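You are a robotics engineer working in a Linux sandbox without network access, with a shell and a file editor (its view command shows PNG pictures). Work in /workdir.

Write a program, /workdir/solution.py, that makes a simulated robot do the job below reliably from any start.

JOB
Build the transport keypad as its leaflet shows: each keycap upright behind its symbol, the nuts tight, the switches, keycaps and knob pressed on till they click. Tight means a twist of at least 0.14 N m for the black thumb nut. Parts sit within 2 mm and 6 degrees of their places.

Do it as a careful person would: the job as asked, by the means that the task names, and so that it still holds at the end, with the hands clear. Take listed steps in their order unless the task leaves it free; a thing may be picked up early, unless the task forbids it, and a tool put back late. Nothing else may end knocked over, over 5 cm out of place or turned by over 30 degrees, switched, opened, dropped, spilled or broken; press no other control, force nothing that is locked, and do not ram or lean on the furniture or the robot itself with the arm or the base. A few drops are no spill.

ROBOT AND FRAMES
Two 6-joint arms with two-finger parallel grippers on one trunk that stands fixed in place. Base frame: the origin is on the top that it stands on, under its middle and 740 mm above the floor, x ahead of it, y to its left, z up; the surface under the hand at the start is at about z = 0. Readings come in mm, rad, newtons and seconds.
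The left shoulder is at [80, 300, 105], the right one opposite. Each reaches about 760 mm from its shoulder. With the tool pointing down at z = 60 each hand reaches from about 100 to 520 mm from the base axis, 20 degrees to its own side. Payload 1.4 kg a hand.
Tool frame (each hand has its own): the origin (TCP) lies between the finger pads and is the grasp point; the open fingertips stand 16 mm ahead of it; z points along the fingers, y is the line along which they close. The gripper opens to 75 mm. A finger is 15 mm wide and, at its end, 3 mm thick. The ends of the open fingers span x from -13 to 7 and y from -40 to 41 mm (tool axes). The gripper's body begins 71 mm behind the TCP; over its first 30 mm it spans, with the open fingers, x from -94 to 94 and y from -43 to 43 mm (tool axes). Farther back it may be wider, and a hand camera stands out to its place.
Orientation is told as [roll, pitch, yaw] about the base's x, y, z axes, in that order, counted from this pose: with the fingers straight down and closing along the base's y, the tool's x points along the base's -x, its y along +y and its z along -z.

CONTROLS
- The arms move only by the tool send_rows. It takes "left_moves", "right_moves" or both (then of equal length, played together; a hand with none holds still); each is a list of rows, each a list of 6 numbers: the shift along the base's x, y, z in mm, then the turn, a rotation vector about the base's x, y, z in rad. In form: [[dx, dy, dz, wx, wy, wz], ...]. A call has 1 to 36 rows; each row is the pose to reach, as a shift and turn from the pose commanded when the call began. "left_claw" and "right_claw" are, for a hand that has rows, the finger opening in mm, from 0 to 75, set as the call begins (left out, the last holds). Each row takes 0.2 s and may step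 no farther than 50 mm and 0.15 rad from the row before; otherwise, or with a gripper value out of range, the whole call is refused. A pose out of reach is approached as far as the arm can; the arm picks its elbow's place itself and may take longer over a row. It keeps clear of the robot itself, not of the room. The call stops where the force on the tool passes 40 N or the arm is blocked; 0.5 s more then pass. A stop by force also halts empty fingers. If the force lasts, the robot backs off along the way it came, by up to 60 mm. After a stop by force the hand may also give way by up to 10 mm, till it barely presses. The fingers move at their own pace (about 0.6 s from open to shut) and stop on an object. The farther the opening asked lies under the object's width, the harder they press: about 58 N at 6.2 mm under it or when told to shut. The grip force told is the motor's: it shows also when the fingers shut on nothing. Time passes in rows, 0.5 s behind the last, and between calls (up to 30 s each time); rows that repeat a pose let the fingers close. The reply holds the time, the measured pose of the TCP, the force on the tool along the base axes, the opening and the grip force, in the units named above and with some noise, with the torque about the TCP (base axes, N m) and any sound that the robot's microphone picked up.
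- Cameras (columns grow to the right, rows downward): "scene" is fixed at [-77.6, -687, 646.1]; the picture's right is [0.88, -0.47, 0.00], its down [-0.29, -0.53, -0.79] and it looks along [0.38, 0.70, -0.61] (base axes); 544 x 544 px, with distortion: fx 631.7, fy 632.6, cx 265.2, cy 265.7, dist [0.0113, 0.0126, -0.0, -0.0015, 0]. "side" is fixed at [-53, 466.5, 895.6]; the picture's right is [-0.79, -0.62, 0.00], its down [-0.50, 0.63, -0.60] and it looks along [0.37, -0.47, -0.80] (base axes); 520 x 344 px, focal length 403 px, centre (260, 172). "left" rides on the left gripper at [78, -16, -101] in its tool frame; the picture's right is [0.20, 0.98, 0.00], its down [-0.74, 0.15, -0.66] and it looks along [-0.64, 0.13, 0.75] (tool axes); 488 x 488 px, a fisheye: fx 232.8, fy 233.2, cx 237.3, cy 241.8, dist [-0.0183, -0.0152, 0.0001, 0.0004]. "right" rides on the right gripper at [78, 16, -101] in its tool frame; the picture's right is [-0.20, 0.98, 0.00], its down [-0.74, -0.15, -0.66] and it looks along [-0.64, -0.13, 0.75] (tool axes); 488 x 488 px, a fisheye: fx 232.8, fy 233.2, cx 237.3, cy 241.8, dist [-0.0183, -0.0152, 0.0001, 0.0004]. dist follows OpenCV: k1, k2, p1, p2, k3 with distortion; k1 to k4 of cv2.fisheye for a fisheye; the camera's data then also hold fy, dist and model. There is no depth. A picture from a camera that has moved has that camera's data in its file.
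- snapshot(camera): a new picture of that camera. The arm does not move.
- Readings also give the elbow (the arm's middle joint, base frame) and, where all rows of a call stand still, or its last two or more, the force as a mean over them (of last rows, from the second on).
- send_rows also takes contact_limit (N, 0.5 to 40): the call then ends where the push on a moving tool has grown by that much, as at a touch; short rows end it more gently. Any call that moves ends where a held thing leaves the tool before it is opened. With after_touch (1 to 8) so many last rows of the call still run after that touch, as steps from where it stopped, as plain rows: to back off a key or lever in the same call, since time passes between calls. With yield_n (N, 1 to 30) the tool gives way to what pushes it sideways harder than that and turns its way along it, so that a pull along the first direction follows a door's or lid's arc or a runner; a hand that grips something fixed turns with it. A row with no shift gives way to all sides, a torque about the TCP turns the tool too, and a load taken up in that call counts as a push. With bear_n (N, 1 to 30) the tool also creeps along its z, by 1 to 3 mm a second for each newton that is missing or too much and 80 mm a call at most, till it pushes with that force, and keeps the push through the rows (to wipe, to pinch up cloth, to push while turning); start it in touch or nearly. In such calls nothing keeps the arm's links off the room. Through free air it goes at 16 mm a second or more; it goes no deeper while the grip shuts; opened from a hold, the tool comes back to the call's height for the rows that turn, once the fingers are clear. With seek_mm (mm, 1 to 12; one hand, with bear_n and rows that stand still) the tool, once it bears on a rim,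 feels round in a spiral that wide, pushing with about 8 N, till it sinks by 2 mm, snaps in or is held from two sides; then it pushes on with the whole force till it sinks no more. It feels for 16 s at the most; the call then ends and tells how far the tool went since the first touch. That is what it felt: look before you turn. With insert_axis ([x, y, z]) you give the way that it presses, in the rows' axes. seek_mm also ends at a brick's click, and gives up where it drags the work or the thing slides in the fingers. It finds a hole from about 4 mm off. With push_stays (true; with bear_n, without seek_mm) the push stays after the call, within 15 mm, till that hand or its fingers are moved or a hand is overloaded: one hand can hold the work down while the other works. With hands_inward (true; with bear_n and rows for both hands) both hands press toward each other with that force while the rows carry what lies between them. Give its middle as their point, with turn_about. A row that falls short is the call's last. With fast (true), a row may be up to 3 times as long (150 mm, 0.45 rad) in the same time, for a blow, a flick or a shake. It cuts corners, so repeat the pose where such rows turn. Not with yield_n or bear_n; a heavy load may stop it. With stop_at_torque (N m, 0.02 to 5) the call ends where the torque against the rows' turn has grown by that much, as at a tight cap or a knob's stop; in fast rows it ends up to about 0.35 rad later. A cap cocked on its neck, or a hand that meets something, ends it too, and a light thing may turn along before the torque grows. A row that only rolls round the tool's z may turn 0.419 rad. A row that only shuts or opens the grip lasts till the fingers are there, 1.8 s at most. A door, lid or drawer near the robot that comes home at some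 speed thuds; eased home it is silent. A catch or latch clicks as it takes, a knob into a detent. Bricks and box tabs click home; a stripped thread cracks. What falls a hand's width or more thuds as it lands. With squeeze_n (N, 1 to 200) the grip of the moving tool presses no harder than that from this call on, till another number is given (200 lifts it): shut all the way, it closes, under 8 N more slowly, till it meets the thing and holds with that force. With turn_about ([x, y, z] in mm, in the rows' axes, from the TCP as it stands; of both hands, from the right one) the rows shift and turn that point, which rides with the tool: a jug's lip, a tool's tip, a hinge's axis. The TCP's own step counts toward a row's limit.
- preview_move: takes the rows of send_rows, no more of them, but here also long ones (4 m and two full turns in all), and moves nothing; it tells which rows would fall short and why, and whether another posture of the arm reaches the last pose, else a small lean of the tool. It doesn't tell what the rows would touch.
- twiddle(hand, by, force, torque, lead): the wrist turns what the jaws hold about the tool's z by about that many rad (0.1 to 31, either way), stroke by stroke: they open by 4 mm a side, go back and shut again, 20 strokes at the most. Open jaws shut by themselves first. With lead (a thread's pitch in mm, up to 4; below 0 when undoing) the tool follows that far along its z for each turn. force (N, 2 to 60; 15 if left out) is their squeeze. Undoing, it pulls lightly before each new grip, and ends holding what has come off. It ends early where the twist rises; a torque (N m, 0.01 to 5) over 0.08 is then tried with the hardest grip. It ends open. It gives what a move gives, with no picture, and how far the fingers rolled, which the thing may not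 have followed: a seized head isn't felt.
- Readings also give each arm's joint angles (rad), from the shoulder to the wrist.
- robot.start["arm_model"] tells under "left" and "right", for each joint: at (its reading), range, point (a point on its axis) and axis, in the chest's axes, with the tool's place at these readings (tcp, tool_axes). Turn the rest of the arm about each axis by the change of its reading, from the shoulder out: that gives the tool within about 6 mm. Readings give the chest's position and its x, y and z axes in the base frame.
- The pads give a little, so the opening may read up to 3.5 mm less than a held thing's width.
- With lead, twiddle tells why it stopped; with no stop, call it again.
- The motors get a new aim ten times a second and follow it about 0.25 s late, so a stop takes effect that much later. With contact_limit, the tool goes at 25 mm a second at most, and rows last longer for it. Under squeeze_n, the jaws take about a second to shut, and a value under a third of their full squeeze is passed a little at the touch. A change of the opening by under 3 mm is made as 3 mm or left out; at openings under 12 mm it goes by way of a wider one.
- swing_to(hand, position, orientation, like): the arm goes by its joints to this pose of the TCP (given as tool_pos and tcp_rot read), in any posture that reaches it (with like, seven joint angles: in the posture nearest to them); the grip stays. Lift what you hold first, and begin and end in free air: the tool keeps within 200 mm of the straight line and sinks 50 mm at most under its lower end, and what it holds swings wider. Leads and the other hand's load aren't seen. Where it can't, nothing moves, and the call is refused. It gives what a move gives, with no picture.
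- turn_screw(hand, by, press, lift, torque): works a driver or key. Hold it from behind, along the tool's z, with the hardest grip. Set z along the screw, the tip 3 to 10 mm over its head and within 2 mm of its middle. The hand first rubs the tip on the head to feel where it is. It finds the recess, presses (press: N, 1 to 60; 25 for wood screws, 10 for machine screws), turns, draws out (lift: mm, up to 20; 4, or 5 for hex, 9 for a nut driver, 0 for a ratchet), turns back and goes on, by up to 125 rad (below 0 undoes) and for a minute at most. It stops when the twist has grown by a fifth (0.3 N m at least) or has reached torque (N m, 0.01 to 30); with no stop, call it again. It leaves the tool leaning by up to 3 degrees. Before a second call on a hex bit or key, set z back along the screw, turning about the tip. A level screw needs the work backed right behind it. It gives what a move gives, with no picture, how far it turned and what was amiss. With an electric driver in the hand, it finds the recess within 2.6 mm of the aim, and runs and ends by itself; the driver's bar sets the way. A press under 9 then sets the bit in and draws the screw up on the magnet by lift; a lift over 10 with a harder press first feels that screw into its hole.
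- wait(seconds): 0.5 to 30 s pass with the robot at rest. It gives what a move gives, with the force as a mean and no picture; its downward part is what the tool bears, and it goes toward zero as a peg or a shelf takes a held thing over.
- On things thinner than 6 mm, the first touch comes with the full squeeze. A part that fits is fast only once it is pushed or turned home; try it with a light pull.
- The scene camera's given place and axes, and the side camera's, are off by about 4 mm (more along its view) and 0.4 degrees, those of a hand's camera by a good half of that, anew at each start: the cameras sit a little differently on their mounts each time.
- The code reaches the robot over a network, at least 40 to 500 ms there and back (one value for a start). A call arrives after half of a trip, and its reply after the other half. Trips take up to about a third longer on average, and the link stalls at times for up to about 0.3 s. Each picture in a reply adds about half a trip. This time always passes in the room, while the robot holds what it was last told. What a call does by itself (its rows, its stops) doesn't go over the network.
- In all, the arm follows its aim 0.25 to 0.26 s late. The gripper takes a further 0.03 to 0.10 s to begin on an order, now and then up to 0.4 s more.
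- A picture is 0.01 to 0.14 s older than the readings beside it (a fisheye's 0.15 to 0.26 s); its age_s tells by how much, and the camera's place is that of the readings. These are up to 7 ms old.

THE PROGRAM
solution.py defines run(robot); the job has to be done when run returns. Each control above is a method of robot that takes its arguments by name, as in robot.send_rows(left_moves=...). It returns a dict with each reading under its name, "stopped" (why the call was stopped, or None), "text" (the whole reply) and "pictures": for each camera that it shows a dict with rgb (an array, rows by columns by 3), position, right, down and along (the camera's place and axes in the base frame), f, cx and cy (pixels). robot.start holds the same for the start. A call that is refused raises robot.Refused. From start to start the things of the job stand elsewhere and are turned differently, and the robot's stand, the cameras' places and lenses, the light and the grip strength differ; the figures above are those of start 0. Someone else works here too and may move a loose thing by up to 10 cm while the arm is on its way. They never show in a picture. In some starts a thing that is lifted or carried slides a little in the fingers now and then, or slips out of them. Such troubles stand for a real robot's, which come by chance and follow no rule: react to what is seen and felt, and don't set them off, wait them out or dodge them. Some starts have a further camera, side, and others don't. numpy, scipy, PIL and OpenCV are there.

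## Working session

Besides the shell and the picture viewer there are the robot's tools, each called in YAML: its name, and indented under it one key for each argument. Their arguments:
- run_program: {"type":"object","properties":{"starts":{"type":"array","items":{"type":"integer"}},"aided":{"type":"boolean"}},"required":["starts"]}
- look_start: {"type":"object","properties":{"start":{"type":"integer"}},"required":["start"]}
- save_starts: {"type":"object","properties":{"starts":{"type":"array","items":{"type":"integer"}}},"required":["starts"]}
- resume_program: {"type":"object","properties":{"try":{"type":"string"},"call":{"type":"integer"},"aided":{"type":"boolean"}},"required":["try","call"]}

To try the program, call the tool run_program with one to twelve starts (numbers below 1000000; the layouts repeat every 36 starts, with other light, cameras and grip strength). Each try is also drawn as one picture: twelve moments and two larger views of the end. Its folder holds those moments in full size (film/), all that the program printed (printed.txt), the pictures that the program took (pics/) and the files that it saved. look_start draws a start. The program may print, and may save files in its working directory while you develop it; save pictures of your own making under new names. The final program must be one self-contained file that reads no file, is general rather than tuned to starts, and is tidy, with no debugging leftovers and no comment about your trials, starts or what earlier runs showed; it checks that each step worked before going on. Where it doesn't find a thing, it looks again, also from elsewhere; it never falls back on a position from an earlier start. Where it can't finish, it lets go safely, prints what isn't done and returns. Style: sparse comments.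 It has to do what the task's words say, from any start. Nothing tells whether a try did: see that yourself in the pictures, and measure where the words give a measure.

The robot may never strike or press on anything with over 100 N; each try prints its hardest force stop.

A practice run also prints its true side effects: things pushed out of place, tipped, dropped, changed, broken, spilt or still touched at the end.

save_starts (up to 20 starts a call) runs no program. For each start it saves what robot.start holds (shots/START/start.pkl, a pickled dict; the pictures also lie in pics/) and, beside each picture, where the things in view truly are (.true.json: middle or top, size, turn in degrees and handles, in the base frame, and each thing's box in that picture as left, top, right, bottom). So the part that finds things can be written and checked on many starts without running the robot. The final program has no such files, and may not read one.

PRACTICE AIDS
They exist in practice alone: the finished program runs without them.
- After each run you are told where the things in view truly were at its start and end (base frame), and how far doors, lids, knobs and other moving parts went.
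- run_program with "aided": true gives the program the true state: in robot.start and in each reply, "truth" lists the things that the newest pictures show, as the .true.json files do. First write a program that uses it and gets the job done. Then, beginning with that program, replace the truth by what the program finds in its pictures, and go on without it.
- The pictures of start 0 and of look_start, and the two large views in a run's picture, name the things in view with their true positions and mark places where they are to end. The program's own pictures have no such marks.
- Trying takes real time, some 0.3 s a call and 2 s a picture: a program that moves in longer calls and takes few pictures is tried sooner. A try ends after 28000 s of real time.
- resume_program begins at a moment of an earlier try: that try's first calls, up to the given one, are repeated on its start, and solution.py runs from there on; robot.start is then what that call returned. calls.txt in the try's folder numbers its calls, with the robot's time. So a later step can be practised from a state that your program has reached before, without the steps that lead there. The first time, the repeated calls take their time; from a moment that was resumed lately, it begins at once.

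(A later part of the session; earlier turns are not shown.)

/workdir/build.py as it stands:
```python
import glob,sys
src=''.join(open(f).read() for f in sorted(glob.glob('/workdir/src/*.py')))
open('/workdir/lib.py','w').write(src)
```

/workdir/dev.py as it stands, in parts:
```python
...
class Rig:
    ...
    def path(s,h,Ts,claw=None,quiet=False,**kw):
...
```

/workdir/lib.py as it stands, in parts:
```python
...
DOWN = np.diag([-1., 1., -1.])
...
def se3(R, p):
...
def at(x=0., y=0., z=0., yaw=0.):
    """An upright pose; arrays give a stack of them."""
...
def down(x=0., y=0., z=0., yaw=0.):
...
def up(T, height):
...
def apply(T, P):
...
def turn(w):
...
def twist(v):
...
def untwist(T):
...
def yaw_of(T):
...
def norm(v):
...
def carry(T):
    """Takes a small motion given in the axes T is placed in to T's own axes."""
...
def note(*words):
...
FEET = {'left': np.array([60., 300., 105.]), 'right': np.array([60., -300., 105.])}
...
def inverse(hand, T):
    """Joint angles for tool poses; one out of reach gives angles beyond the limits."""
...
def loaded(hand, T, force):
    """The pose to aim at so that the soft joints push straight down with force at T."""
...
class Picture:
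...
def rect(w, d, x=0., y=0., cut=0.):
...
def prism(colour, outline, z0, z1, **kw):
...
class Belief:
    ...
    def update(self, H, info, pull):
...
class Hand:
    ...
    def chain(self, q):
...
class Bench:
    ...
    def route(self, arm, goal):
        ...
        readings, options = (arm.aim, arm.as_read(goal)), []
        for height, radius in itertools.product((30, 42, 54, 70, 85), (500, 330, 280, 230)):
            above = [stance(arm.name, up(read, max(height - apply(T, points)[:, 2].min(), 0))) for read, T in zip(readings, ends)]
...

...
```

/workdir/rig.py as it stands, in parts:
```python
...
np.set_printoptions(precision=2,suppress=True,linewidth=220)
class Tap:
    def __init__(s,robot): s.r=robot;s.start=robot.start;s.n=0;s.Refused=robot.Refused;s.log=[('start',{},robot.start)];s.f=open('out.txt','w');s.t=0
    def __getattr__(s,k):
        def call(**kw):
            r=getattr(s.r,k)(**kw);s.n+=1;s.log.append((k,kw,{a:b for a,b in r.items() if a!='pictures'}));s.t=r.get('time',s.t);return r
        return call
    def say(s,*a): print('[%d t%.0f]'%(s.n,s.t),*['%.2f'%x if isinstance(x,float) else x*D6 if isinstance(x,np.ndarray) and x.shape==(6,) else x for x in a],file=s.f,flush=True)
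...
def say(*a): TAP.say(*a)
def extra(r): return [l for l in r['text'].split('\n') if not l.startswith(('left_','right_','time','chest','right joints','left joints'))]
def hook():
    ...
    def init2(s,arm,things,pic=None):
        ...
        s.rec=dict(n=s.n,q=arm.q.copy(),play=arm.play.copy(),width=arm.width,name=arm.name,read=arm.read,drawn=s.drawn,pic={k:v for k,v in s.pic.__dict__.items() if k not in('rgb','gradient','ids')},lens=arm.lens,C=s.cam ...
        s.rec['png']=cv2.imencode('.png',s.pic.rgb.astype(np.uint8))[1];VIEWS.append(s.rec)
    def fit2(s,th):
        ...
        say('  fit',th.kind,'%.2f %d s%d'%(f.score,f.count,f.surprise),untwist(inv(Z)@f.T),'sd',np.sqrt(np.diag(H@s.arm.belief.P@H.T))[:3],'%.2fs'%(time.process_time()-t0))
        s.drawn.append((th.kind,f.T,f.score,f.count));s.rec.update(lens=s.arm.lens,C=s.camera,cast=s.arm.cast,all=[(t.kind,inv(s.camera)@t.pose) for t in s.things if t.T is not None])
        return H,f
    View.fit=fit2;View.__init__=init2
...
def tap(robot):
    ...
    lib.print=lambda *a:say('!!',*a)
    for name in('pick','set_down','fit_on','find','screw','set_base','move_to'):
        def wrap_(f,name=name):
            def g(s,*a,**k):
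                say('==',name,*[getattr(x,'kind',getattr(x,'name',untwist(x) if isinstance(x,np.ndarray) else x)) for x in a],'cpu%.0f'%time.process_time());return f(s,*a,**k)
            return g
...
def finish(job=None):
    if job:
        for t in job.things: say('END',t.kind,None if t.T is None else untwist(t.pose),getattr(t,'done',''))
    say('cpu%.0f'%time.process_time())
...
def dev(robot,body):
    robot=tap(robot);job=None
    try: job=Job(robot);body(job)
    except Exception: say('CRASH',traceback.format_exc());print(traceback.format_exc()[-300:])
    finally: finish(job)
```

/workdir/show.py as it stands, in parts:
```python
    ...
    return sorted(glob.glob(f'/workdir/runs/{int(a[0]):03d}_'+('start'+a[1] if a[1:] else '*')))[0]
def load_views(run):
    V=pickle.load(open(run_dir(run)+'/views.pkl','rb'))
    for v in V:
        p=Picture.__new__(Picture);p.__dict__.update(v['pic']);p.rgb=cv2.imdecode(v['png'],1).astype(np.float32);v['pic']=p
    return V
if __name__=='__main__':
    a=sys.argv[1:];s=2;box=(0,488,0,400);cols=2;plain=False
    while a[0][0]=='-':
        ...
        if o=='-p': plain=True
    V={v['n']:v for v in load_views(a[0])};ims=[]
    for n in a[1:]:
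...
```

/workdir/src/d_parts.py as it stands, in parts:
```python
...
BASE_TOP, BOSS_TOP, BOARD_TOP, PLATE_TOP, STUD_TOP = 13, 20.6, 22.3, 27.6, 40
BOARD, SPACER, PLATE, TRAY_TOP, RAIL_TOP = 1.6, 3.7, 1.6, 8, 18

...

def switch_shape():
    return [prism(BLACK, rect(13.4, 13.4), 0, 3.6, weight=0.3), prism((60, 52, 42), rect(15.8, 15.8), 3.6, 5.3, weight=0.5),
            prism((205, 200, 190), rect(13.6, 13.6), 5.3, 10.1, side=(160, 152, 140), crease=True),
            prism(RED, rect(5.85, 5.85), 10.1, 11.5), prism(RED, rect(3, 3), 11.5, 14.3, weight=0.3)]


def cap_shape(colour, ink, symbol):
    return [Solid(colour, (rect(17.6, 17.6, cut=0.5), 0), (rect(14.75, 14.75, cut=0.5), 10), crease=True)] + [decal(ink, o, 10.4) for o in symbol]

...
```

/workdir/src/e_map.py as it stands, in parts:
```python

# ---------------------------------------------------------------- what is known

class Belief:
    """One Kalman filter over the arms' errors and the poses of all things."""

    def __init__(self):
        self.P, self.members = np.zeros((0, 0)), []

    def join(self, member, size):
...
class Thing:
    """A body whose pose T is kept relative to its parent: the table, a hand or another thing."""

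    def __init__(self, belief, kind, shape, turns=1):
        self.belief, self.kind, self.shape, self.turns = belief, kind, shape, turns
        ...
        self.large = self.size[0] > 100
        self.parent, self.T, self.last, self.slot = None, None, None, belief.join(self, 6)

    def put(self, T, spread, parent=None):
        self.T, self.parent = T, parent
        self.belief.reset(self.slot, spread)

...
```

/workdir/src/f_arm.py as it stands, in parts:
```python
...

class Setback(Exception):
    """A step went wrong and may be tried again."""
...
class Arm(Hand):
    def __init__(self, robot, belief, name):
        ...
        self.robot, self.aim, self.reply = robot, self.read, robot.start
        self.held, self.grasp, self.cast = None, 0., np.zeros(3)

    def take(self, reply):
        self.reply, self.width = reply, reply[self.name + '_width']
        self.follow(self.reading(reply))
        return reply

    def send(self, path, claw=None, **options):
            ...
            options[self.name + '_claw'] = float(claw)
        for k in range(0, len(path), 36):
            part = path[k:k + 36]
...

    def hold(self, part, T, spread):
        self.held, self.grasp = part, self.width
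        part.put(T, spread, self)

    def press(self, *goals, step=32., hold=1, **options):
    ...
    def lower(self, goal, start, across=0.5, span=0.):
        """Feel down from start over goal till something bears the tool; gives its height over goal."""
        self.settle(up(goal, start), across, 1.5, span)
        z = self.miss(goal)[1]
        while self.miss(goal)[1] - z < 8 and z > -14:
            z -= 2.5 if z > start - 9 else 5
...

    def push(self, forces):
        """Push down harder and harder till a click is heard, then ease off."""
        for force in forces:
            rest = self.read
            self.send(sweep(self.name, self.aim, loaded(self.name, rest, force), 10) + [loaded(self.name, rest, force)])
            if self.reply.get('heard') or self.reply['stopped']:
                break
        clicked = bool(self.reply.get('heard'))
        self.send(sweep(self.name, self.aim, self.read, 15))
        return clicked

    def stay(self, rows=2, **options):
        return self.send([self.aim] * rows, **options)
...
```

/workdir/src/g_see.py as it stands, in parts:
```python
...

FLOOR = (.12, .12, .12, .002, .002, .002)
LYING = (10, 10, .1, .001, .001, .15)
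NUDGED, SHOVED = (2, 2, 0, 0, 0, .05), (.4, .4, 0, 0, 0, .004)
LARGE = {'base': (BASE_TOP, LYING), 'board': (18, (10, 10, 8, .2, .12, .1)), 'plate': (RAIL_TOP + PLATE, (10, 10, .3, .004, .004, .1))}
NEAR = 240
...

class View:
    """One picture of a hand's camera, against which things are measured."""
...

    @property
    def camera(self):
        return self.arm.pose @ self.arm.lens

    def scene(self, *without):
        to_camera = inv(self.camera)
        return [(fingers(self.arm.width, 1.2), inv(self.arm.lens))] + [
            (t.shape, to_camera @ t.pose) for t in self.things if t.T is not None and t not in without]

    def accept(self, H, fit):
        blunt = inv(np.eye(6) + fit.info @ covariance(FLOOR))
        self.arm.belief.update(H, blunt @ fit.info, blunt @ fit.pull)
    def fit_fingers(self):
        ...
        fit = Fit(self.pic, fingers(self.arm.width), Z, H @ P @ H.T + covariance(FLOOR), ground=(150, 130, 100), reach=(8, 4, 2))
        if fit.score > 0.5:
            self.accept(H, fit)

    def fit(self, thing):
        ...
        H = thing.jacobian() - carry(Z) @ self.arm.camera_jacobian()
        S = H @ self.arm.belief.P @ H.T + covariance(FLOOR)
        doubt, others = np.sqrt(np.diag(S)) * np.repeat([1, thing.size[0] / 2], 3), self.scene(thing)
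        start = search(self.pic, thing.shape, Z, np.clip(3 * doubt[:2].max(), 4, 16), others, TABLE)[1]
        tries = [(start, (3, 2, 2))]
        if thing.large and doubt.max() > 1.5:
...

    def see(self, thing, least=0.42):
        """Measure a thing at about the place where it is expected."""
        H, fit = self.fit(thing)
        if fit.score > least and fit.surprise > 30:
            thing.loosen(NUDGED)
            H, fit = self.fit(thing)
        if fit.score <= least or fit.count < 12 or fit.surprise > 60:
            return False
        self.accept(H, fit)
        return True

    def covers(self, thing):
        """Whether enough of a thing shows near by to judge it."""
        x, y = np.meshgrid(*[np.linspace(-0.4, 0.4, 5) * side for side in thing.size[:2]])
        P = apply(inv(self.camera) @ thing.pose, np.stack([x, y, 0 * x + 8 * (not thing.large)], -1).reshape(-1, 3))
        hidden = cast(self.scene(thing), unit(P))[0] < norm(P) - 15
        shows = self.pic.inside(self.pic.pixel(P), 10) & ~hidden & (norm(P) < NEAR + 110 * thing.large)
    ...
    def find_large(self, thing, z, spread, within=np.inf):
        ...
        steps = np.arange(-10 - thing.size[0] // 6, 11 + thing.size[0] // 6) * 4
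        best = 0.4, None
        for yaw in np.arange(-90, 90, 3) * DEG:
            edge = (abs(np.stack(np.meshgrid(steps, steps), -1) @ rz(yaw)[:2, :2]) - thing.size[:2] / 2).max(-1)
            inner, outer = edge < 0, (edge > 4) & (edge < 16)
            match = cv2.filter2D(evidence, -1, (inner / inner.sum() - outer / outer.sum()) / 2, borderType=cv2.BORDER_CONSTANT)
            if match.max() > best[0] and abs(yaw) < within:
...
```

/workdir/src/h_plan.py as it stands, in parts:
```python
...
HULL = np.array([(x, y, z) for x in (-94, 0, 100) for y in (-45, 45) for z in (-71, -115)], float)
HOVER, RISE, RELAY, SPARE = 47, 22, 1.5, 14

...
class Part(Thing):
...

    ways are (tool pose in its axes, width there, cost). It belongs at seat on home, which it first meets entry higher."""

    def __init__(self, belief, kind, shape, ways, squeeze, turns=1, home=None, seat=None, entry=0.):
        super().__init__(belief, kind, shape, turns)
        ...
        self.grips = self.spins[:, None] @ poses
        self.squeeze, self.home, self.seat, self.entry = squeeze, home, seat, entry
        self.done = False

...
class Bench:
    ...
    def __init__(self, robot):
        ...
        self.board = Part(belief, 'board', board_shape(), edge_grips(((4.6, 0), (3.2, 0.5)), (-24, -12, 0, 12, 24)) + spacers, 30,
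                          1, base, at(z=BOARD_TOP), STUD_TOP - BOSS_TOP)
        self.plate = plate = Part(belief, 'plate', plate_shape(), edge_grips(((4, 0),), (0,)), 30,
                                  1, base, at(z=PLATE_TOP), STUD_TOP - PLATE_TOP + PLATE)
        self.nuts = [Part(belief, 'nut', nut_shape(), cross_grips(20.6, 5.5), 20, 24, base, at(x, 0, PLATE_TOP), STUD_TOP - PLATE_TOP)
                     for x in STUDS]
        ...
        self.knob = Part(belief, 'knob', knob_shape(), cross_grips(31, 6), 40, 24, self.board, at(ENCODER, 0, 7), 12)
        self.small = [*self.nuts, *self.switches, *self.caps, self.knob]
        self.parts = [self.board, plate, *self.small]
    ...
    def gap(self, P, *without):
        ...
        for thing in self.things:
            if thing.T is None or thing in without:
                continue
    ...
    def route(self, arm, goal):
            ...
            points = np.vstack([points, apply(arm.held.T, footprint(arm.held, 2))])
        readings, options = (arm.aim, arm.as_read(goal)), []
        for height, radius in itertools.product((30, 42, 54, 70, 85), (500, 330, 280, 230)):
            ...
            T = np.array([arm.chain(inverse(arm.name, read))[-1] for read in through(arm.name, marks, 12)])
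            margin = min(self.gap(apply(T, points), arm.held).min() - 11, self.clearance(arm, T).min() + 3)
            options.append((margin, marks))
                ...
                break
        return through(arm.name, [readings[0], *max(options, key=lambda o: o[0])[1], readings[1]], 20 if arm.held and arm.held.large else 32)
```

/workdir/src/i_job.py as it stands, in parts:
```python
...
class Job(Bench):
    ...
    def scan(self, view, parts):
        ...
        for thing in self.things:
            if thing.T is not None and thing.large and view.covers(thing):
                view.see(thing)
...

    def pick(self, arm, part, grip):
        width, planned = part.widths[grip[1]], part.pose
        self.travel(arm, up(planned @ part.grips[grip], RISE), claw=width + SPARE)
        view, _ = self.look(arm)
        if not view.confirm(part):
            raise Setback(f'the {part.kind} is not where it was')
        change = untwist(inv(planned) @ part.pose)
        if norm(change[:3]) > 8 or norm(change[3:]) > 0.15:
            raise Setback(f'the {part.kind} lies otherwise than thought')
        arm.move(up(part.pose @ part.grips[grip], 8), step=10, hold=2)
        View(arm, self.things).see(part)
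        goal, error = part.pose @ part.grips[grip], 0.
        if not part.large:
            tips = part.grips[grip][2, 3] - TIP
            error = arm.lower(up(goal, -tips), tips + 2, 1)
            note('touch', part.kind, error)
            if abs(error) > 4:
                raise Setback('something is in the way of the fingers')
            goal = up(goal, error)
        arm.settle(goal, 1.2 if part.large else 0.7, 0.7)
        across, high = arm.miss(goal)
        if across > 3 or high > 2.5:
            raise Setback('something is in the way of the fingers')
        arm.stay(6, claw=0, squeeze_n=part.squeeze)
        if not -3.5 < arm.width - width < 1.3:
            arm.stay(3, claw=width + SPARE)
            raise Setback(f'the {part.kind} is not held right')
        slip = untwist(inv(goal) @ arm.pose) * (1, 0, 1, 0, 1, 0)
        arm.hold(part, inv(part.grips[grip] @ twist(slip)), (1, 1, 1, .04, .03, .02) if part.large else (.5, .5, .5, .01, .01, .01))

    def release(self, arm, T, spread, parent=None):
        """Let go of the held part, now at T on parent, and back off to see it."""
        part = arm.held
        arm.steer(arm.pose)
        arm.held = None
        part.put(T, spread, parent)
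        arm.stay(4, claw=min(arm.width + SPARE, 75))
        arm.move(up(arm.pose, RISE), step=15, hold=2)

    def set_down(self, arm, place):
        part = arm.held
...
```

View /workdir/v/a.png

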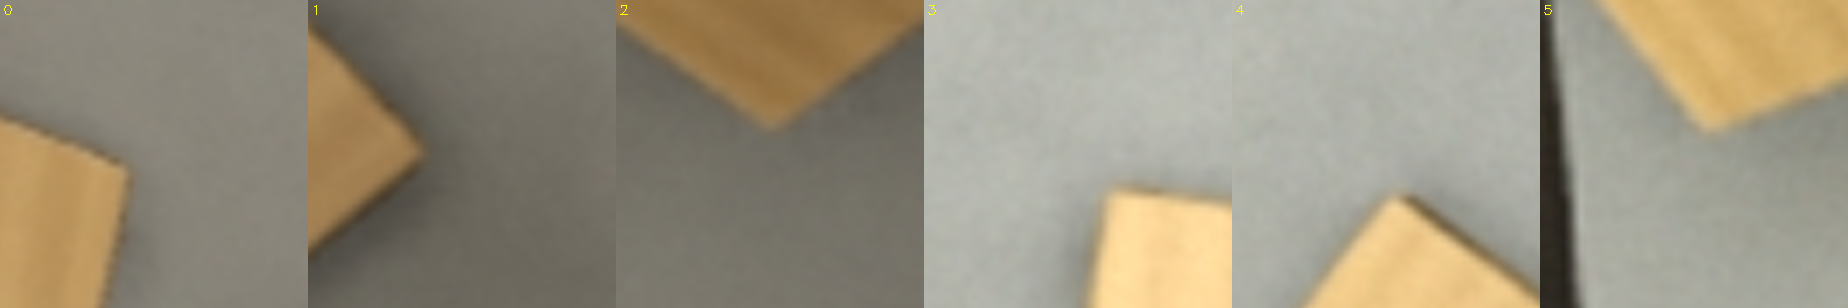

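```bash
cd /workdir && python - <<'E'
def sub(p,*pairs):
    s=open(p).read()
    for a,b in pairs:
        assert s.count(a)==1,(p,a,s.count(a)); s=s.replace(a,b)
    open(p,'w').write(s)
def between(p,a,b,new):
    s=open(p).read();i=s.index(a);j=s.index(b,i) if b else len(s);open(p,'w').write(s[:i]+new+s[j:])
between('src/d_parts.py','def switch_shape','def cap_shape','''def switch_shape():
    return [prism(BLACK, rect(13.4, 13.4), 0, FLANGE, weight=0.3), prism((60, 52, 42), rect(15.8, 15.8), FLANGE, 6.15, weight=0.5),
            prism((205, 200, 190), rect(13.6, 13.6), 6.15, 10.95, side=(160, 152, 140), crease=True),
            prism(RED, rect(5.85, 5.85), 10.95, 12.35), prism(RED, rect(3, 3), 12.35, 15.15, weight=0.3)]


''')
sub('src/d_parts.py',("BOARD, SPACER, PLATE, TRAY_TOP, RAIL_TOP = 1.6, 3.7, 1.6, 8, 18","BOARD, SPACER, PLATE, FLANGE, TRAY_TOP, RAIL_TOP = 1.6, 3.7, 1.6, 4.45, 8, 18"))
sub('src/e_map.py',
("""# ---------------------------------------------------------------- what is known

""","""# ---------------------------------------------------------------- what is known

FLOOR = (.12, .12, .12, .002, .002, .002)
LYING = (10, 10, .1, .001, .001, .15)
NUDGED, SHOVED = (2, 2, 0, 0, 0, .05), (.4, .4, 0, 0, 0, .004)


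"""),
('''    """A body whose pose T is kept relative to its parent: the table, a hand or another thing."""''',
 '''    """A body whose pose T is kept relative to its parent: the table, a hand or another thing.

    play is the spread by which it may shift there unnoticed."""'''),
("self.parent, self.T, self.last, self.slot = None, None, None, belief.join(self, 6)","self.parent = self.T = self.last = self.play = None\n        self.slot = belief.join(self, 6)"),
("""    def put(self, T, spread, parent=None):
        self.T, self.parent = T, parent
""","""    def put(self, T, spread, parent=None, play=NUDGED):
        self.T, self.parent, self.play = T, parent, covariance(play)
"""),
("""    @property
    def pose(self):
        return self.parent.pose @ self.T""","""    @property
    def known(self):
        return self.T is not None and (not isinstance(self.parent, Thing) or self.parent.known)

    @property
    def pose(self):
        return self.parent.pose @ self.T"""))
sub('src/f_arm.py',
("""class Setback(Exception):""",'''def spaced(start, path, pace):
    """The path with poses put in where a step is too long for one row."""
    poses = []
    for A, B in zip([start, *path], path):
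        step = untwist(inv(A) @ B)
        n = int(max(norm(step[:3]) / 48, norm(step[3:]) / 0.145) / pace) + 1
        poses += [A @ twist(step * k / n) for k in range(1, n)] + [B]
    return poses


class Setback(Exception):'''),
("self.held, self.grasp, self.cast = None, 0., np.zeros(3)","self.held, self.grasp, self.clicked, self.cast = None, 0., False, np.zeros(3)"),
("        self.follow(self.reading(reply))\n","        self.clicked |= 'snap' in (reply.get('heard') or '')\n        self.follow(self.reading(reply))\n"),
("        for k in range(0, len(path), 36):","        path = spaced(self.aim, path, 3 if options.get('fast') else 1)\n        for k in range(0, len(path), 36):"),
("""    def hold(self, part, T, spread):
        self.held, self.grasp = part, self.width
        part.put(T, spread, self)
""",'''    def hold(self, part, T):
        """The jaws centre and square a part; it can slide and swing only in their plane."""
        self.held, self.grasp = part, self.width
        A = carry(at(z=2 - TIP) @ T)
        spread = (1, .5, 1, .04, .04, .02) if part.large else (.4, .15, .35, .005, .01, .005)
        part.put(T, A @ covariance(spread) @ A.T, self, A @ covariance((.8, .03, 1.2, .01 * part.large, .05, 0)) @ A.T)
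'''),
("while self.miss(goal)[1] - z < 8 and z > -14:","while self.miss(goal)[1] - z < 8 and z > -14 and not self.clicked:"),
("        self.settle(up(goal, start), across, 1.5, span)\n","        self.settle(up(goal, start), across, 1.5, span)\n"))
between('src/f_arm.py','    def push(self','    def stay(','''    def push(self, forces):
        """Push down harder and harder till a click is heard, then ease off."""
        for force in forces:
            if self.clicked or self.reply['stopped']:
                break
            goal = loaded(self.name, self.read, force)
            self.send(sweep(self.name, self.aim, goal, 10) + [goal])
        self.send(sweep(self.name, self.aim, self.read, 15))
        return self.clicked

''')
p='src/g_see.py'
sub(p,("""FLOOR = (.12, .12, .12, .002, .002, .002)
LYING = (10, 10, .1, .001, .001, .15)
NUDGED, SHOVED = (2, 2, 0, 0, 0, .05), (.4, .4, 0, 0, 0, .004)
""",""),
("class View:",'''def roughness(thing, Z):
    """What no picture tells better: in a small thing, an error of size passes for distance."""
    coarse = 0.4 / thing.size[0]
    ray = np.r_[inv(Z)[:3, 3] * coarse, 0, 0, 0]
    return covariance(np.maximum(FLOOR, np.repeat([0, coarse], 3))) + np.outer(ray, ray)


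class View:'''),
("for t in self.things if t.T is not None and t not in without]","for t in self.things if t.known and t not in without]"),
("""    def accept(self, H, fit):
        blunt = inv(np.eye(6) + fit.info @ covariance(FLOOR))""","""    def accept(self, H, fit, floor):
        blunt = inv(np.eye(6) + fit.info @ covariance(floor))"""),
("""        if fit.score > 0.5:
            self.accept(H, fit)""","""        if fit.score > 0.5:
            self.accept(H, fit, FLOOR)"""),
("""        S = H @ self.arm.belief.P @ H.T + covariance(FLOOR)
        doubt, others = np.sqrt(np.diag(S)) * np.repeat([1, thing.size[0] / 2], 3), self.scene(thing)
""","""        S = H @ self.arm.belief.P @ H.T
        doubt, others = np.sqrt(np.diag(S)) * np.repeat([1, thing.size[0] / 2], 3), self.scene(thing)
        S = S + roughness(thing, Z)
"""),
("""            inner, outer = edge < 0, (edge > 4) & (edge < 16)
""","""            inner, outer = (edge < 0) & (edge > -12 if covered else True), (edge > 4) & (edge < 16)
"""),
("        best = 0.4, None\n","        best, covered = (0.4, None), any(t.parent is thing for t in self.things)\n"))
between(p,'    def see(self','    def covers(','''    def see(self, thing, least=0.42):
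        """Measure a thing where it is expected, or else as far off as it may have shifted."""
        belief, enough = thing.belief, 12
        kept = belief.P.copy()
        for scale in (0, 1, 15):
            thing.loosen(scale * thing.play)
            H, fit = self.fit(thing)
            if fit.score > least and fit.count > enough and fit.surprise < 25:
                self.accept(H, fit, roughness(thing, inv(self.camera) @ thing.pose))
                return True
            if fit.surprise < 25:
                enough, least = max(enough, 1.3 * fit.count), max(least, 0.5)
        belief.P = kept
        return False

''')
p='src/h_plan.py'
sub(p,("HOVER, RISE, RELAY, SPARE = 47, 22, 1.5, 14","HOVER, RISE, RELAY, SPARE = 50, 22, 1.5, 14"),
('''It belongs at seat on home, which it first meets entry higher."""''','''It belongs at seat on home, which it first meets entry higher;
    once it has sunk to within sunk of the seat, forces are tried on it till it clicks."""'''),
("turns=1, home=None, seat=None, entry=0.):","turns=1, home=None, seat=None, entry=0., sunk=0., forces=()):"),
("""        self.squeeze, self.home, self.seat, self.entry = squeeze, home, seat, entry
        self.done = False""","""        self.squeeze, self.home, self.seat, self.entry, self.sunk, self.forces = squeeze, home, seat, entry, sunk, forces
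        self.origin, self.done = None, False"""),
("1, base, at(z=BOARD_TOP), STUD_TOP - BOSS_TOP)","1, base, at(z=BOARD_TOP), STUD_TOP - BOSS_TOP, 2.5)"),
("1, base, at(z=PLATE_TOP), STUD_TOP - PLATE_TOP + PLATE)","1, base, at(z=PLATE_TOP), STUD_TOP - PLATE_TOP + PLATE, 2.5)"),
("            if thing.T is None or thing in without:","            if not thing.known or thing in without:"),
("""            margin = min(self.gap(apply(T, points), arm.held).min() - 11,""","""            margin = min(self.gap(apply(T, points), arm.held).min() - (18 if bulky else 11),"""),
("        readings, options = (arm.aim, arm.as_read(goal)), []","        readings, options, bulky = (arm.aim, arm.as_read(goal)), [], arm.held and arm.held.large"),
("20 if arm.held and arm.held.large else 32)","20 if bulky else 32)\n"))
between(p,"        self.nuts = [","        self.small = [",'''        self.nuts = [Part(belief, 'nut', nut_shape(), cross_grips(20.7, 5.5), 20, 24, base, at(x, 0, PLATE_TOP), STUD_TOP - PLATE_TOP, 9)
                     for x in STUDS]
        self.switches = [Part(belief, 'switch', switch_shape(), cross_grips(13.1, 7.3), 40, 4, plate, at(x, 0, -FLANGE), FLANGE, 2.3, (12, 17, 22))
                         for x in KEYS]
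        self.caps = [Part(belief, name, cap_shape(*look), cross_grips(16.9, 3), 30, {'white': 4, 'red': 4, 'purple': 2}.get(name, 1),
                          plate, at(x, 0, 8.2), 3, 3, (13, 18, 23, 26)) for x, (name, look) in zip(KEYS, CAPS.items())]
        self.knob = Part(belief, 'knob', knob_shape(), cross_grips(30.7, 6), 40, 24, self.board, at(ENCODER, 0, 7.8), 10, 5, (13, 18, 23, 27))
''')
p='src/i_job.py'
sub(p,("if thing.T is not None and thing.large and view.covers(thing):","if thing.known and thing.large and view.covers(thing):"))
between(p,"    def pick(self",None,'''    def pick(self, arm, part, grip):
        width, planned = part.widths[grip[1]], part.pose
        self.travel(arm, up(planned @ part.grips[grip], RISE), claw=width + SPARE)
        view, _ = self.look(arm)
        if not view.confirm(part):
            raise Setback(f'the {part.kind} is not where it was')
        change = untwist(inv(planned) @ part.pose)
        if norm(change[:3]) > 8 or norm(change[3:]) > 0.15:
            raise Setback(f'the {part.kind} lies otherwise than thought')
        arm.move(up(part.pose @ part.grips[grip], 8), step=10, hold=2)
        if not self.look(arm, part)[1][0]:
            raise Setback(f'the {part.kind} is not where it was')
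        goal = part.pose @ part.grips[grip]
        self.probe(arm, part, grip)
        arm.settle(goal, 1.2 if part.large else 0.8, 0.7 if part.large else 0.5, tries=8)
        across, high = arm.miss(goal)
        if across > 3 or high > 2.5:
            raise Setback('something is in the way of the fingers')
        arm.stay(6, claw=0, squeeze_n=part.squeeze)
        note('grip', part.kind, arm.width - width, untwist(inv(goal) @ arm.pose))
        if not -3.5 < arm.width - width < 0.9:
            arm.stay(3, claw=width + SPARE)
            raise Setback(f'the {part.kind} is not held right')
        part.origin = part.pose
        arm.hold(part, inv(part.grips[grip] @ twist(untwist(inv(goal) @ arm.pose) * (1, 0, 1, 0, 1, 0))))
        if part.large:
            arm.move(up(goal, RISE), step=10)
            arm.settle(up(goal, RISE), 5, 2.5)

    def probe(self, arm, part, grip):
        pass

    def release(self, arm, T, spread, parent=None, play=NUDGED):
        """Let go of the held part, now at T on parent, and back off to see it."""
        part = arm.held
        arm.steer(arm.pose)
        arm.held, arm.clicked = None, False
        part.put(T, spread, parent, play)
        arm.stay(4, claw=min(arm.width + SPARE, 75))
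        arm.move(up(arm.pose, RISE), step=15, hold=2)

    def set_down(self, arm, place):
        part, arm.clicked = arm.held, False
        self.travel(arm, up(place, 20) @ inv(part.T))
        self.look(arm, part)
        if abs(arm.lower(place @ inv(part.T), 5, 2)) > 6:
            raise Setback('the place is not free')
        self.release(arm, place, np.array(LARGE[part.kind][1] if part.large else LYING) / 3)
        if not self.look(arm, part)[1][0]:
            part.lose()
            raise Setback(f'the {part.kind} did not stay')

    def put_back(self):
        for arm in self.arms:
            if arm.held:
                self.set_down(arm, arm.held.origin)

    def move_to(self, part, place):
        cost, arm, grip = self.best_grip(part, self.placing, place) if place is not None else (np.inf, None, None)
        if np.isinf(cost):
            raise Setback(f'no way to move the {part.kind}')
        self.pick(arm, part, grip)
        self.set_down(arm, place)

    def set_base(self, base):
        """Put the base where both hands reach it."""
        for part in (self.board, self.plate):
            if part.T is None:
                with contextlib.suppress(Stuck):
                    self.find(part)
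        self.move_to(base, self.base_place())

    def fetch(self, part):
        """Take a part in a grip that suits its seat, by way of a stopover if need be; gives the hand."""
        for _ in range(3):
            cost, arm, grip = self.best_grip(part, self.seating, self.base.pose)
            if np.isfinite(cost):
                self.pick(arm, part, grip)
                return arm, part.spins[self.seating(arm, part, self.base.pose)[:, grip[1]].argmin()] @ inv(part.spins[grip[0]])
            if part is self.board:
                self.set_base(self.base)
            else:
                self.move_to(part, None if part.large else self.stopover(part))
        raise Setback(f'no hand can bring the {part.kind}')

    def check_base(self, arm, *wanted):
        """Measure the base and things on or over it."""
        self.base.loosen(SHOVED)
        view, seen = self.look(arm, *dict.fromkeys([self.base, *wanted]))
        if not seen[0]:
            self.base.lose()
            raise Setback('the base is not where it was')
        return seen[-1]

    def aim_up(self, arm, part, seat):
        """Bring the held part over its seat, measuring both; gives the tool's pose with the part seated."""
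        for _ in range(3):
            self.travel(arm, up(part.home.pose @ seat @ inv(part.T), part.hover))
            part.loosen(part.play / 20)
            self.check_base(arm, part.home, part)
            goal = part.home.pose @ seat @ inv(part.T)
            if arm.miss(goal)[0] < 8:
                break
        return goal

    def insert(self, arm, part, seat):
        """Feel for the seat, each time where it is likeliest after the misses so far."""
        steps = np.linspace(-2.4, 2.4, 17)
        shifts = np.stack(np.meshgrid(steps, steps), -1).reshape(-1, 2)
        odds, arm.clicked = (1 + ((shifts / (0.9, 0.6)) ** 2).sum(1)) ** -1.5, False
        for attempt in range(9):
            if attempt % 3 == 0:
                goal = self.aim_up(arm, part, seat)
            height = arm.lower(goal @ at(*shifts[odds.argmax()]), part.entry + 2.5, 0.8 if part.large else 0.5, 115 * part.large)
            tried = (inv(goal) @ arm.pose)[:2, 3]
            note('lowered', part.kind, height, tried, shifts[odds.argmax()], arm.clicked)
            if (arm.clicked or height < part.sunk) and (not part.forces or arm.push(part.forces)):
                note('in', part.kind, attempt, untwist(inv(goal) @ arm.pose))
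                return arm.miss(goal)[1]
            odds *= 1 - 0.8 * np.exp(-(norm(shifts - tried) / 0.8) ** 4)
            arm.steer(up(arm.pose, 4))
        raise Setback(f'the {part.kind} does not go on')

    def fit_on(self, part):
        arm, spin = self.fetch(part)
        seat = part.seat @ spin
        height = self.insert(arm, part, seat)
        if part.kind == 'nut':
            self.release(arm, up(seat, height), (.2, .2, 1.5, .005, .005, .001), part.home, (0, 0, 1, 0, 0, 0))
        else:
            spread = (.4, .4, .2, .002, .002, .003) if part.large else (.2, .2, 1, .005, .005, .02)
            self.release(arm, seat, spread, part.home, np.array(spread) / 3)
        if part is self.plate:
            part.shape = plate_shape((55, 52, 35))
        seen = self.check_base(arm, part.home, part)
        note('seated', part.kind, seen, untwist(inv(seat) @ part.T))
        if not seen and not part.forces:
            part.lose()
            raise Setback(f'the {part.kind} is not on its seat')

    def screw(self, nut):
        """Run a nut down its stud stroke by stroke, till it lies on the plate and takes the twist."""
        arm = min(self.arms, key=lambda a: self.seating(a, nut, self.base.pose).min() - 0.3 * (a is self.working))
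        tool = lambda yaw, z=0.: down(*apply(nut.pose, (0, 0, nut.grips[0, 0, 2, 3] + z)), yaw)
        yaws = np.arctan2(*(nut.pose[:3, 3] - FEET[arm.name])[1::-1]) + np.arange(-22, 23) * 0.1
        runs = ndimage.label(np.isfinite(self.strain(arm, tool(yaws), RISE)))[0]
        if not runs.any():
            raise Stuck('the nut is out of reach')
        yaws = yaws[runs == np.bincount(runs)[1:].argmax() + 1][::-1]
        self.travel(arm, tool(yaws[0], RISE), claw=nut.widths[0] + SPARE)
        squeeze = 14
        for _ in range(int(24 * np.pi / (np.ptp(yaws) + 0.1)) + 5):
            self.check_base(arm, self.plate, nut)
            arm.settle(tool(yaws[0]), 1, 1.2)
            arm.stay(5, claw=0, squeeze_n=squeeze)
            if abs(arm.width - nut.widths[0]) > 2:
                arm.stay(3, claw=nut.widths[0] + SPARE)
                raise Setback('the nut is not held right')
            arm.steer(tool(yaws[0], -3))
            stroke = [arm.as_read(tool(yaw, -3)) for yaw in yaws]
            done = arm.send(stroke, stop_at_torque=0.2)
            now = abs(np.array([yaw_of(inv(T) @ arm.read) for T in stroke])).argmin()
            if not done:
                arm.send([arm.as_read(tool(yaws[now] - more, -3)) for more in (.02, .04, .06, .08, .08, .08)])
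            torque, height = arm.reply[arm.name + '_ft_torque'][2], nut.T[2, 3] - PLATE_TOP
            note('stroke', done, now, len(yaws), 'h', height, arm.miss(tool(0))[1], 'T', torque, untwist(self.base.pose))
            arm.steer(arm.pose)
            arm.stay(3, claw=nut.widths[0] + SPARE)
            self.base.loosen(NUDGED)
            nut.loosen((0, 0, .5, 0, 0, 0))
            if torque > 0.19 and height < 2:
                arm.move(up(arm.pose, RISE), step=15, hold=2)
                self.check_base(arm, self.plate, nut)
                note('tight', nut.T[2, 3] - PLATE_TOP)
                return
            squeeze = min(squeeze + 2 * (height < 0.3), 30)
            arm.send([arm.as_read(tool(yaw)) for yaw in (*yaws[now::-2], yaws[0], yaws[0])], fast=True)
        raise Stuck('the nut does not get tight')

    def persist(self, step, part):
        """Try a step again and again, finding anew what has gone."""
        for _ in range(8):
            try:
                self.put_back()
                for thing in (self.base, part):
                    if thing.T is None:
                        self.find(thing)
                return step(part)
            except Setback as trouble:
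                print(f'{trouble}; trying again')
                with contextlib.suppress(Setback):
                    self.working.steer(up(self.working.pose, 15))
        raise Stuck(f'the {part.kind} could not be fitted')

    def mount(self, part):
        if part.parent is not part.home:
            self.fit_on(part)
        if part.kind == 'nut':
            self.screw(part)
        part.done = True

    def effort(self, part):
        return self.best_grip(part, self.seating, self.base.pose)[0] if part.T is not None else np.inf

    def inspect(self):
        """The parts that can't be seen at their seats."""
        doubtful = [*self.nuts, *self.caps, self.knob]
        for x, roll in ((-70, 0.6), (70, -0.6), (-90, -0.6), (90, 0.6), (0, 0)):
            if doubtful:
                with contextlib.suppress(Setback):
                    view = self.visit(apply(self.base.T, (x, 0, STUD_TOP)), roll)
                    view.see(self.base)
                    view.see(self.plate)
                    doubtful = [p for p in doubtful if not (view.covers(p) and view.see(p) and view.unlike(p, p.pose) < 0.5)]
                    note('doubtful', [p.kind for p in doubtful])
        return doubtful

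    def assemble(self):
        for group in ([self.board], [self.plate], self.nuts, self.switches, self.caps, [self.knob]):
            while any(not part.done for part in group):
                self.persist(self.mount, min((part for part in group if not part.done), key=self.effort))

    def build(self):
        self.survey()
        self.persist(self.set_base, self.base)
        self.assemble()
        for part in self.inspect():
            part.lose()
            part.done = False
        self.assemble()

    def leave(self):
        """Let go of what is held, low over where it came from, and take the hands away."""
        with contextlib.suppress(Setback):
            self.put_back()
        for arm in self.arms:
            with contextlib.suppress(Setback):
                if arm.held:
                    self.release(arm, arm.held.pose, LYING)
                if arm is self.working:
                    self.park(arm)


def run(robot):
    job = Job(robot)
    try:
        job.build()
    except (Stuck, Setback, robot.Refused) as trouble:
        print(f'Stopped: {trouble}. Not done:', ', '.join(part.kind for part in job.parts if not part.done))
    else:
        print('The keypad is built.')
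    job.leave()
''')
s=open('rig.py').read()
s=s.replace("for name in('pick','set_down','fit_on','find','screw','set_base','move_to'):","for name in('pick','set_down','fit_on','find','screw','set_base','move_to','inspect'):")
s=s.replace("if t.T is not None])\n        return H,f","if t.known])\n        return H,f").replace("None if t.T is None else untwist(t.pose)","untwist(t.pose) if t.known else None")
s=s.replace("if not l.startswith(('left_','right_','time','chest','right joints','left joints'))]","if not l.startswith(('left_','right_','time','chest','right joints','left joints','stops so far'))]")
s=s.replace("say('==',name,*[getattr(x,'kind',getattr(x,'name',untwist(x) if isinstance(x,np.ndarray) else x)) for x in a]","say('==',name,*[getattr(x,'kind',getattr(x,'name',untwist(x) if isinstance(x,np.ndarray) else str(x).replace('np.int64',''))) for x in a]")
open('rig.py','w').write(s)
E
python build.py; (python rp.py 16 221 223 226 > o1.txt 2>&1 &) ; python rp.py 16 229 240 243; sleep 5; cat o1.txt
```

```text
229 13 shift L[0. 0.] R[0. 0.] [] 43s
240 24 shift L[0. 0.] R[0. 0.] [] 39s
243 27 shift L[0. 0.] R[0. 0.] [] 38s
221 5 shift L[0. 0.] R[0. 0.] [] 36s
223 7 shift L[0. 0.] R[0. 0.] [] 39s
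226 10 shift L[0. 0.] R[0. 0.] [] 38s
```

```bash
cd /workdir && ls runs/017_start226/pics | head -12 | tr '\n' ' '; ls runs/017_start226/pics | wc -l; python - <<'E'
import pickle
V=pickle.load(open('runs/017_start226/views.pkl','rb'));print(len(V),[v['n'] for v in V[:10]])
E
du -sh runs; df -h /workdir | tail -1; free -m | head -2
```

```text
000_left.json 000_left.png 000_right.json 000_right.png 000_scene.json 000_scene.png 000_side.json 000_side.png 002_left.json 002_left.png 005_left.json 005_left.png 150
73 [0, 2, 4, 6, 7, 9, 11, 13, 16, 18]
1.4G	runs
/dev/vda        252G  3.1G   79G   4% /
               total        used        free      shared  buff/cache   available
Mem:            3984         356        3417          13         437        3628
```

```bash
cd /workdir && python - <<'E'
def sub(p,*pairs):
    s=open(p).read()
    for a,b in pairs:
        assert s.count(a)==1,(p,a,s.count(a)); s=s.replace(a,b)
    open(p,'w').write(s)
sub('src/i_job.py',("""        if not self.look(arm, part)[1][0]:
            raise Setback(f'the {part.kind} is not where it was')
        goal =""","""        self.look(arm, part)
        goal ="""),("arm.miss(goal)[0] < 8:","arm.miss(goal)[0] < 4:"),("np.arange(-22, 23) * 0.1","np.arange(-16, 17) * 0.135"))
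sub('src/h_plan.py',("itertools.product((30, 42, 54, 70, 85),","itertools.product((30, 42, 54, 70, 85)[0 if self.base.known else 3:],"))
sub('rig.py',("s.rec['png']=cv2.imencode('.png',s.pic.rgb.astype(np.uint8))[1];VIEWS.append(s.rec)",
"b=cv2.imencode('.png',s.pic.rgb.astype(np.uint8))[1].tobytes();f=open('pngs.bin','ab' if VIEWS else 'wb');s.rec['at']=(f.tell(),len(b));f.write(b);f.close();VIEWS.append(s.rec)"),
("        def call(**kw):\n","        def call(**kw):\n            if s.t>s.limit and not s.over: s.over=True;raise Stuck('dev time limit')\n"),
("class Tap:\n","class Tap:\n    limit=2700;over=False\n"),
("""    try: job=Job(robot);body(job)
""","""    try: job=Job(robot);body(job)
"""))
sub('show.py',("p.rgb=cv2.imdecode(v['png'],1).astype(np.float32);v['pic']=p","""v['pic']=p
        if only is None or v['n'] in only:
            if 'png' not in v: v['png']=np.fromfile(run_dir(run)+'/pngs.bin',np.uint8,v['at'][1],offset=v['at'][0])
            p.rgb=cv2.imdecode(v['png'],1).astype(np.float32)"""),("def load_views(run):","def load_views(run,only=None):"),("load_views(a[0])}","load_views(a[0],[int(n) for n in a[1:]])}"))
E
cat > solution.py <<'E'
import sys; sys.path.insert(0,'/workdir')
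from rig import *
import rig
count={}
def probe(self,arm,part,grip):
    if part.large: return
    k='cap' if part.kind in CAPS else part.kind;count[k]=count.get(k,0)+1
    if count[k] not in (1,5): return
    tips=part.grips[grip][2,3]-TIP;goal=up(part.pose@part.grips[grip],-tips)
    e=arm.lower(goal,tips+2,1);say('# touch',k,e,arm.reply[arm.name+'_force'][2])
    arm.steer(up(goal,tips))
Job.probe=probe
def body(job):
    try: job.build()
    except (Stuck,Setback) as e: say('STUCK',e);print('STUCK',e)
    else: say('BUILT');print('BUILT')
    job.leave()
def run(robot): dev(robot,body)
E
python build.py && python -m pyflakes lib.py 2>&1 | head; cat > fake.py <<'E'
# dry run of the job layer against a perfect fake arm and blind eyes, to catch exceptions
import os;os.makedirs('/tmp/fake',exist_ok=True)
import rig,sys,pickle
from rig import *
from show import run_dir
st=sys.argv[1];start=pickle.load(open(run_dir(f'16:{st}')+'/calls.pkl','rb'))[0][2];os.chdir('/tmp/fake')
class R:
    Refused=KeyError
    def __init__(s): s.start=start;s.t=0;s.n=0
    def send_rows(s,**kw):
        h='left' if 'left_moves' in kw else 'right';arm=job.arms[h=='right'];rows=np.array(kw[h+'_moves'])
        d=np.diff(np.vstack([np.zeros(6),rows]),axis=0);k=3 if kw.get('fast') else 1
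        assert norm(d[:,:3]).max()<=50*k and len(rows)<=36
        r=rows[-1];T=se3(turn(r[3:])@arm.aim[:3,:3],arm.aim[:3,3]+r[:3]);heard=None
        P=arm.chain(inverse(h,T))[-1]
        if arm.held:
            p=arm.held;Z=P@p.T;floor=p.origin[2,3] if norm(Z[:2,3]-p.origin[:2,3])<9 else 0 if p is job.base else job.ground(*Z[:2,3])
            if p.home and p.home.known and norm((p.home.pose@p.seat-Z)[:2,3])<5:
                floor=(p.home.pose@p.seat)[2,3]+3*(p.kind=='nut')
                if Z[2,3]<floor-10 and p.forces: heard='snap'
            if Z[2,3]<floor: T=up(T,floor-Z[2,3])
        w=arm.width
        if h+'_claw' in kw: w=kw[h+'_claw'] or arm.width-SPARE
        s.t+=.2*len(rows)+.7;s.n+=1
        return {'stopped':None,'text':'','time':s.t,h+'_tool_pos':T[:3,3],h+'_tcp_rot':Rotation.from_matrix(T[:3,:3]@DOWN).as_euler('xyz'),h+'_width':w,h+'_force':[0,0,0],h+'_ft_torque':[0,0,.3],h+'_grip_force':0,'heard':heard}
r=R();tap(r);job=load(f'/tmp/rp/{st}/job.pkl');rig.TAP.limit=1e9
pic=Picture(start['pictures']['left']);Arm.picture=lambda s:pic
View.__init__=lambda s,arm,things,pic=None:s.__dict__.update(arm=arm,things=things)
def see(s,t,least=0):
    if t.kind=='nut' and t.parent is job.base: t.T=up(t.T,-1.2*(t.T[2,3]>PLATE_TOP))
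    return True
View.see=see;View.confirm=lambda s,p:True;View.covers=lambda s,p:True;View.unlike=lambda *a:0
job.survey=lambda:None
job.build();job.leave();print(st,r.t,r.n,time.process_time())
E
python fake.py 223; grep -c '!!' /tmp/fake/out.txt; grep '!!\|move_to' /tmp/fake/out.txt | head; python fake.py 243; grep '!!\|move_to' /tmp/fake/out.txt | head
```

```text
python3.13: No module named pyflakes
223 771.7999999999962 496 20.274478891
0
[0 t0] == move_to base [ 175.  -30.    0.   -0.   -0. -130.] cpu4
[0 t0] == move_to base [205. -75.   0.   0.   0.  20.] cpu2
[330 t505] !! the yellow does not go on; trying again
[459 t667] !! the yellow does not go on; trying again
[588 t829] !! the yellow does not go on; trying again
[717 t990] !! the yellow does not go on; trying again
[846 t1152] !! the yellow does not go on; trying again
[975 t1314] !! the yellow does not go on; trying again
[1104 t1476] !! the yellow does not go on; trying again
[1233 t1637] !! the yellow does not go on; trying againTraceback (most recent call last):
  File "/workdir/fake.py", line 34, in <module>
    job.build();job.leave();print(st,r.t,r.n,time.process_time())
    ~~~~~~~~~^^
  File "/workdir/lib.py", line 1508, in build
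    self.assemble()
    ~~~~~~~~~~~~~^^
  File "/workdir/lib.py", line 1503, in assemble
    self.persist(self.mount, min((part for part in group if not part.done), key=self.effort))
    ~~~~~~~~~~~~^^^^^^^^^^^^^^^^^^^^^^^^^^^^^^^^^^^^^^^^^^^^^^^^^^^^^^^^^^^^^^^^^^^^^^^^^^^^^
  File "/workdir/lib.py", line 1475, in persist
    raise Stuck(f'the {part.kind} could not be fitted')
lib.Stuck: the yellow could not be fitted
```

```bash
cd /workdir && awk -F'[][ ]' '$2>=200 && $2<=228' /tmp/fake/out.txt | cut -c1-110 | sed 's/  */ /g'
```

```text
[200 t341] l 19 [ 125. -104.5 73.3] y20.1 t0.1 F [0 0 0] Tz 0.30 w 13.10 0 
[201 t341] l 1 [ 123.2 -104.6 53.4] y20.0 t0.0 F [0 0 0] Tz 0.30 w 13.10 0 
[202 t342] l 1 [ 123.3 -104.7 50.9] y20.0 t0.0 F [0 0 0] Tz 0.30 w 13.10 0 
[203 t343] l 1 [ 123.3 -104.7 48.4] y20.0 t0.0 F [0 0 0] Tz 0.30 w 13.10 0 
[204 t344] l 1 [ 123.3 -104.7 46.4] y20.0 t0.0 F [0 0 0] Tz 0.30 w 13.10 0 
[205 t345] l 1 [ 123.3 -104.8 46.4] y20.0 t0.0 F [0 0 0] Tz 0.30 w 13.10 0 
[206 t346] l 1 [ 123.2 -104.9 46.4] y20.0 t0.0 F [0 0 0] Tz 0.30 w 13.10 0 
[207 t347] l 1 [ 123.1 -105. 46.4] y20.0 t0.0 F [0 0 0] Tz 0.30 w 13.10 0 
[207 t347] # lowered switch -0.04 [ 0.24 -0.15] [0. 0.] True
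[208 t348] l 1 [ 123.1 -105. 46.5] y20.0 t0.0 F [0 0 0] Tz 0.30 w 13.10 0 
[208 t348] # in switch 0 [ 0.24 -0.15 -0. -0. -0. -0. ]
[209 t349] l 1 [ 123.1 -105. 46.5] y20.0 t0.0 F [0 0 0] Tz 0.30 w 13.10 0 
[210 t350] l 4 {'claw': 27.1} [ 123.1 -105. 46.5] y20.0 t0.0 F [0 0 0] Tz 0.30 w 27.10 0 
[211 t352] l 5 [ 122.9 -105.2 68.6] y20.0 t0.1 F [0 0 0] Tz 0.30 w 27.10 0 
[211 t352] # seated switch True [0. 0. 0. 0. 0. 0.]
[211 t352] == fit_on yellow cpu8
[211 t352] == pick right yellow ((0), (0)) cpu8
[212 t357] l 21 [276. 299.1 128.8] y-0.1 t0.0 F [0 0 0] Tz 0.30 w 27.10 0 
[213 t360] r 15 {'claw': 30.9} [ 231.4 -413.8 49.1] y-84.5 t0.1 F [0 0 0] Tz 0.30 w 30.90 0 
[214 t362] r 5 [ 231.1 -413.5 34.9] y-84.6 t0.0 F [0 0 0] Tz 0.30 w 30.90 0 
[215 t363] r 1 [ 231.1 -413.5 27. ] y-84.6 t0.0 F [0 0 0] Tz 0.30 w 30.90 0 
[216 t365] r 6 {'n': 30, 'claw': 0.0} [ 231.1 -413.5 27. ] y-84.6 t0.0 F [0 0 0] Tz 0.30 w 16.90 0 
[216 t365] # grip yellow 0.00 [-0. 0. -0. 0. -0. 0.]
[217 t369] r 19 [231.9 -66.2 69.1] y19.8 t0.1 F [0 0 0] Tz 0.30 w 16.90 0 
[218 t370] r 1 [231.5 -65.2 60.3] y20.0 t0.1 F [0 0 0] Tz 0.30 w 16.90 0 
[219 t371] r 1 [231.3 -65.4 57.8] y20.0 t0.0 F [0 0 0] Tz 0.30 w 16.90 0 
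[220 t372] r 1 [231.3 -65.4 55.3] y20.0 t0.0 F [0 0 0] Tz 0.30 w 16.90 0 
[221 t373] r 1 [231.3 -65.4 54.8] y20.0 t0.0 F [0 0 0] Tz 0.30 w 16.90 0 
[222 t374] r 1 [231.3 -65.4 54.8] y20.0 t0.0 F [0 0 0] Tz 0.30 w 16.90 0 
[223 t375] r 1 [231.3 -65.3 54.8] y20.0 t0.0 F [0 0 0] Tz 0.30 w 16.90 0 
[223 t375] # lowered yellow -0.02 [0.01 0.12] [0. 0.] False
[224 t376] r 4 [232.5 -73.3 33.6] y20.1 t3.3 F [0 0 0] Tz 0.30 w 16.90 0 
[225 t378] r 6 [234.9 -80.3 18.8] y20.1 t6.3 F [0 0 0] Tz 0.30 w 16.90 0 
[226 t380] r 5 [238.4 -84.4 18.7] y19.9 t8.6 F [0 0 0] Tz 0.30 w 16.90 0 
[227 t381] r 2 [243. -84.5 18.5] y19.4 t9.9 F [0 0 0] Tz 0.30 w 16.90 0 
[228 t383] r 4 [243. -84.5 18.7] y19.4 t9.9 F [0 0 0] Tz 0.30 w 16.90 0 
```

```bash
cd /workdir && python - <<'E'
p='src/f_arm.py';s=open(p).read()
a="""        for force in forces:
            if self.clicked or self.reply['stopped']:"""
assert a in s
s=s.replace(a,"""        start = self.read
        for force in forces:
            if self.clicked or self.reply['stopped'] or norm((self.read - start)[:3, 3]) > 5:""")
open(p,'w').write(s)
E
python build.py
```

```text
(no output)
```

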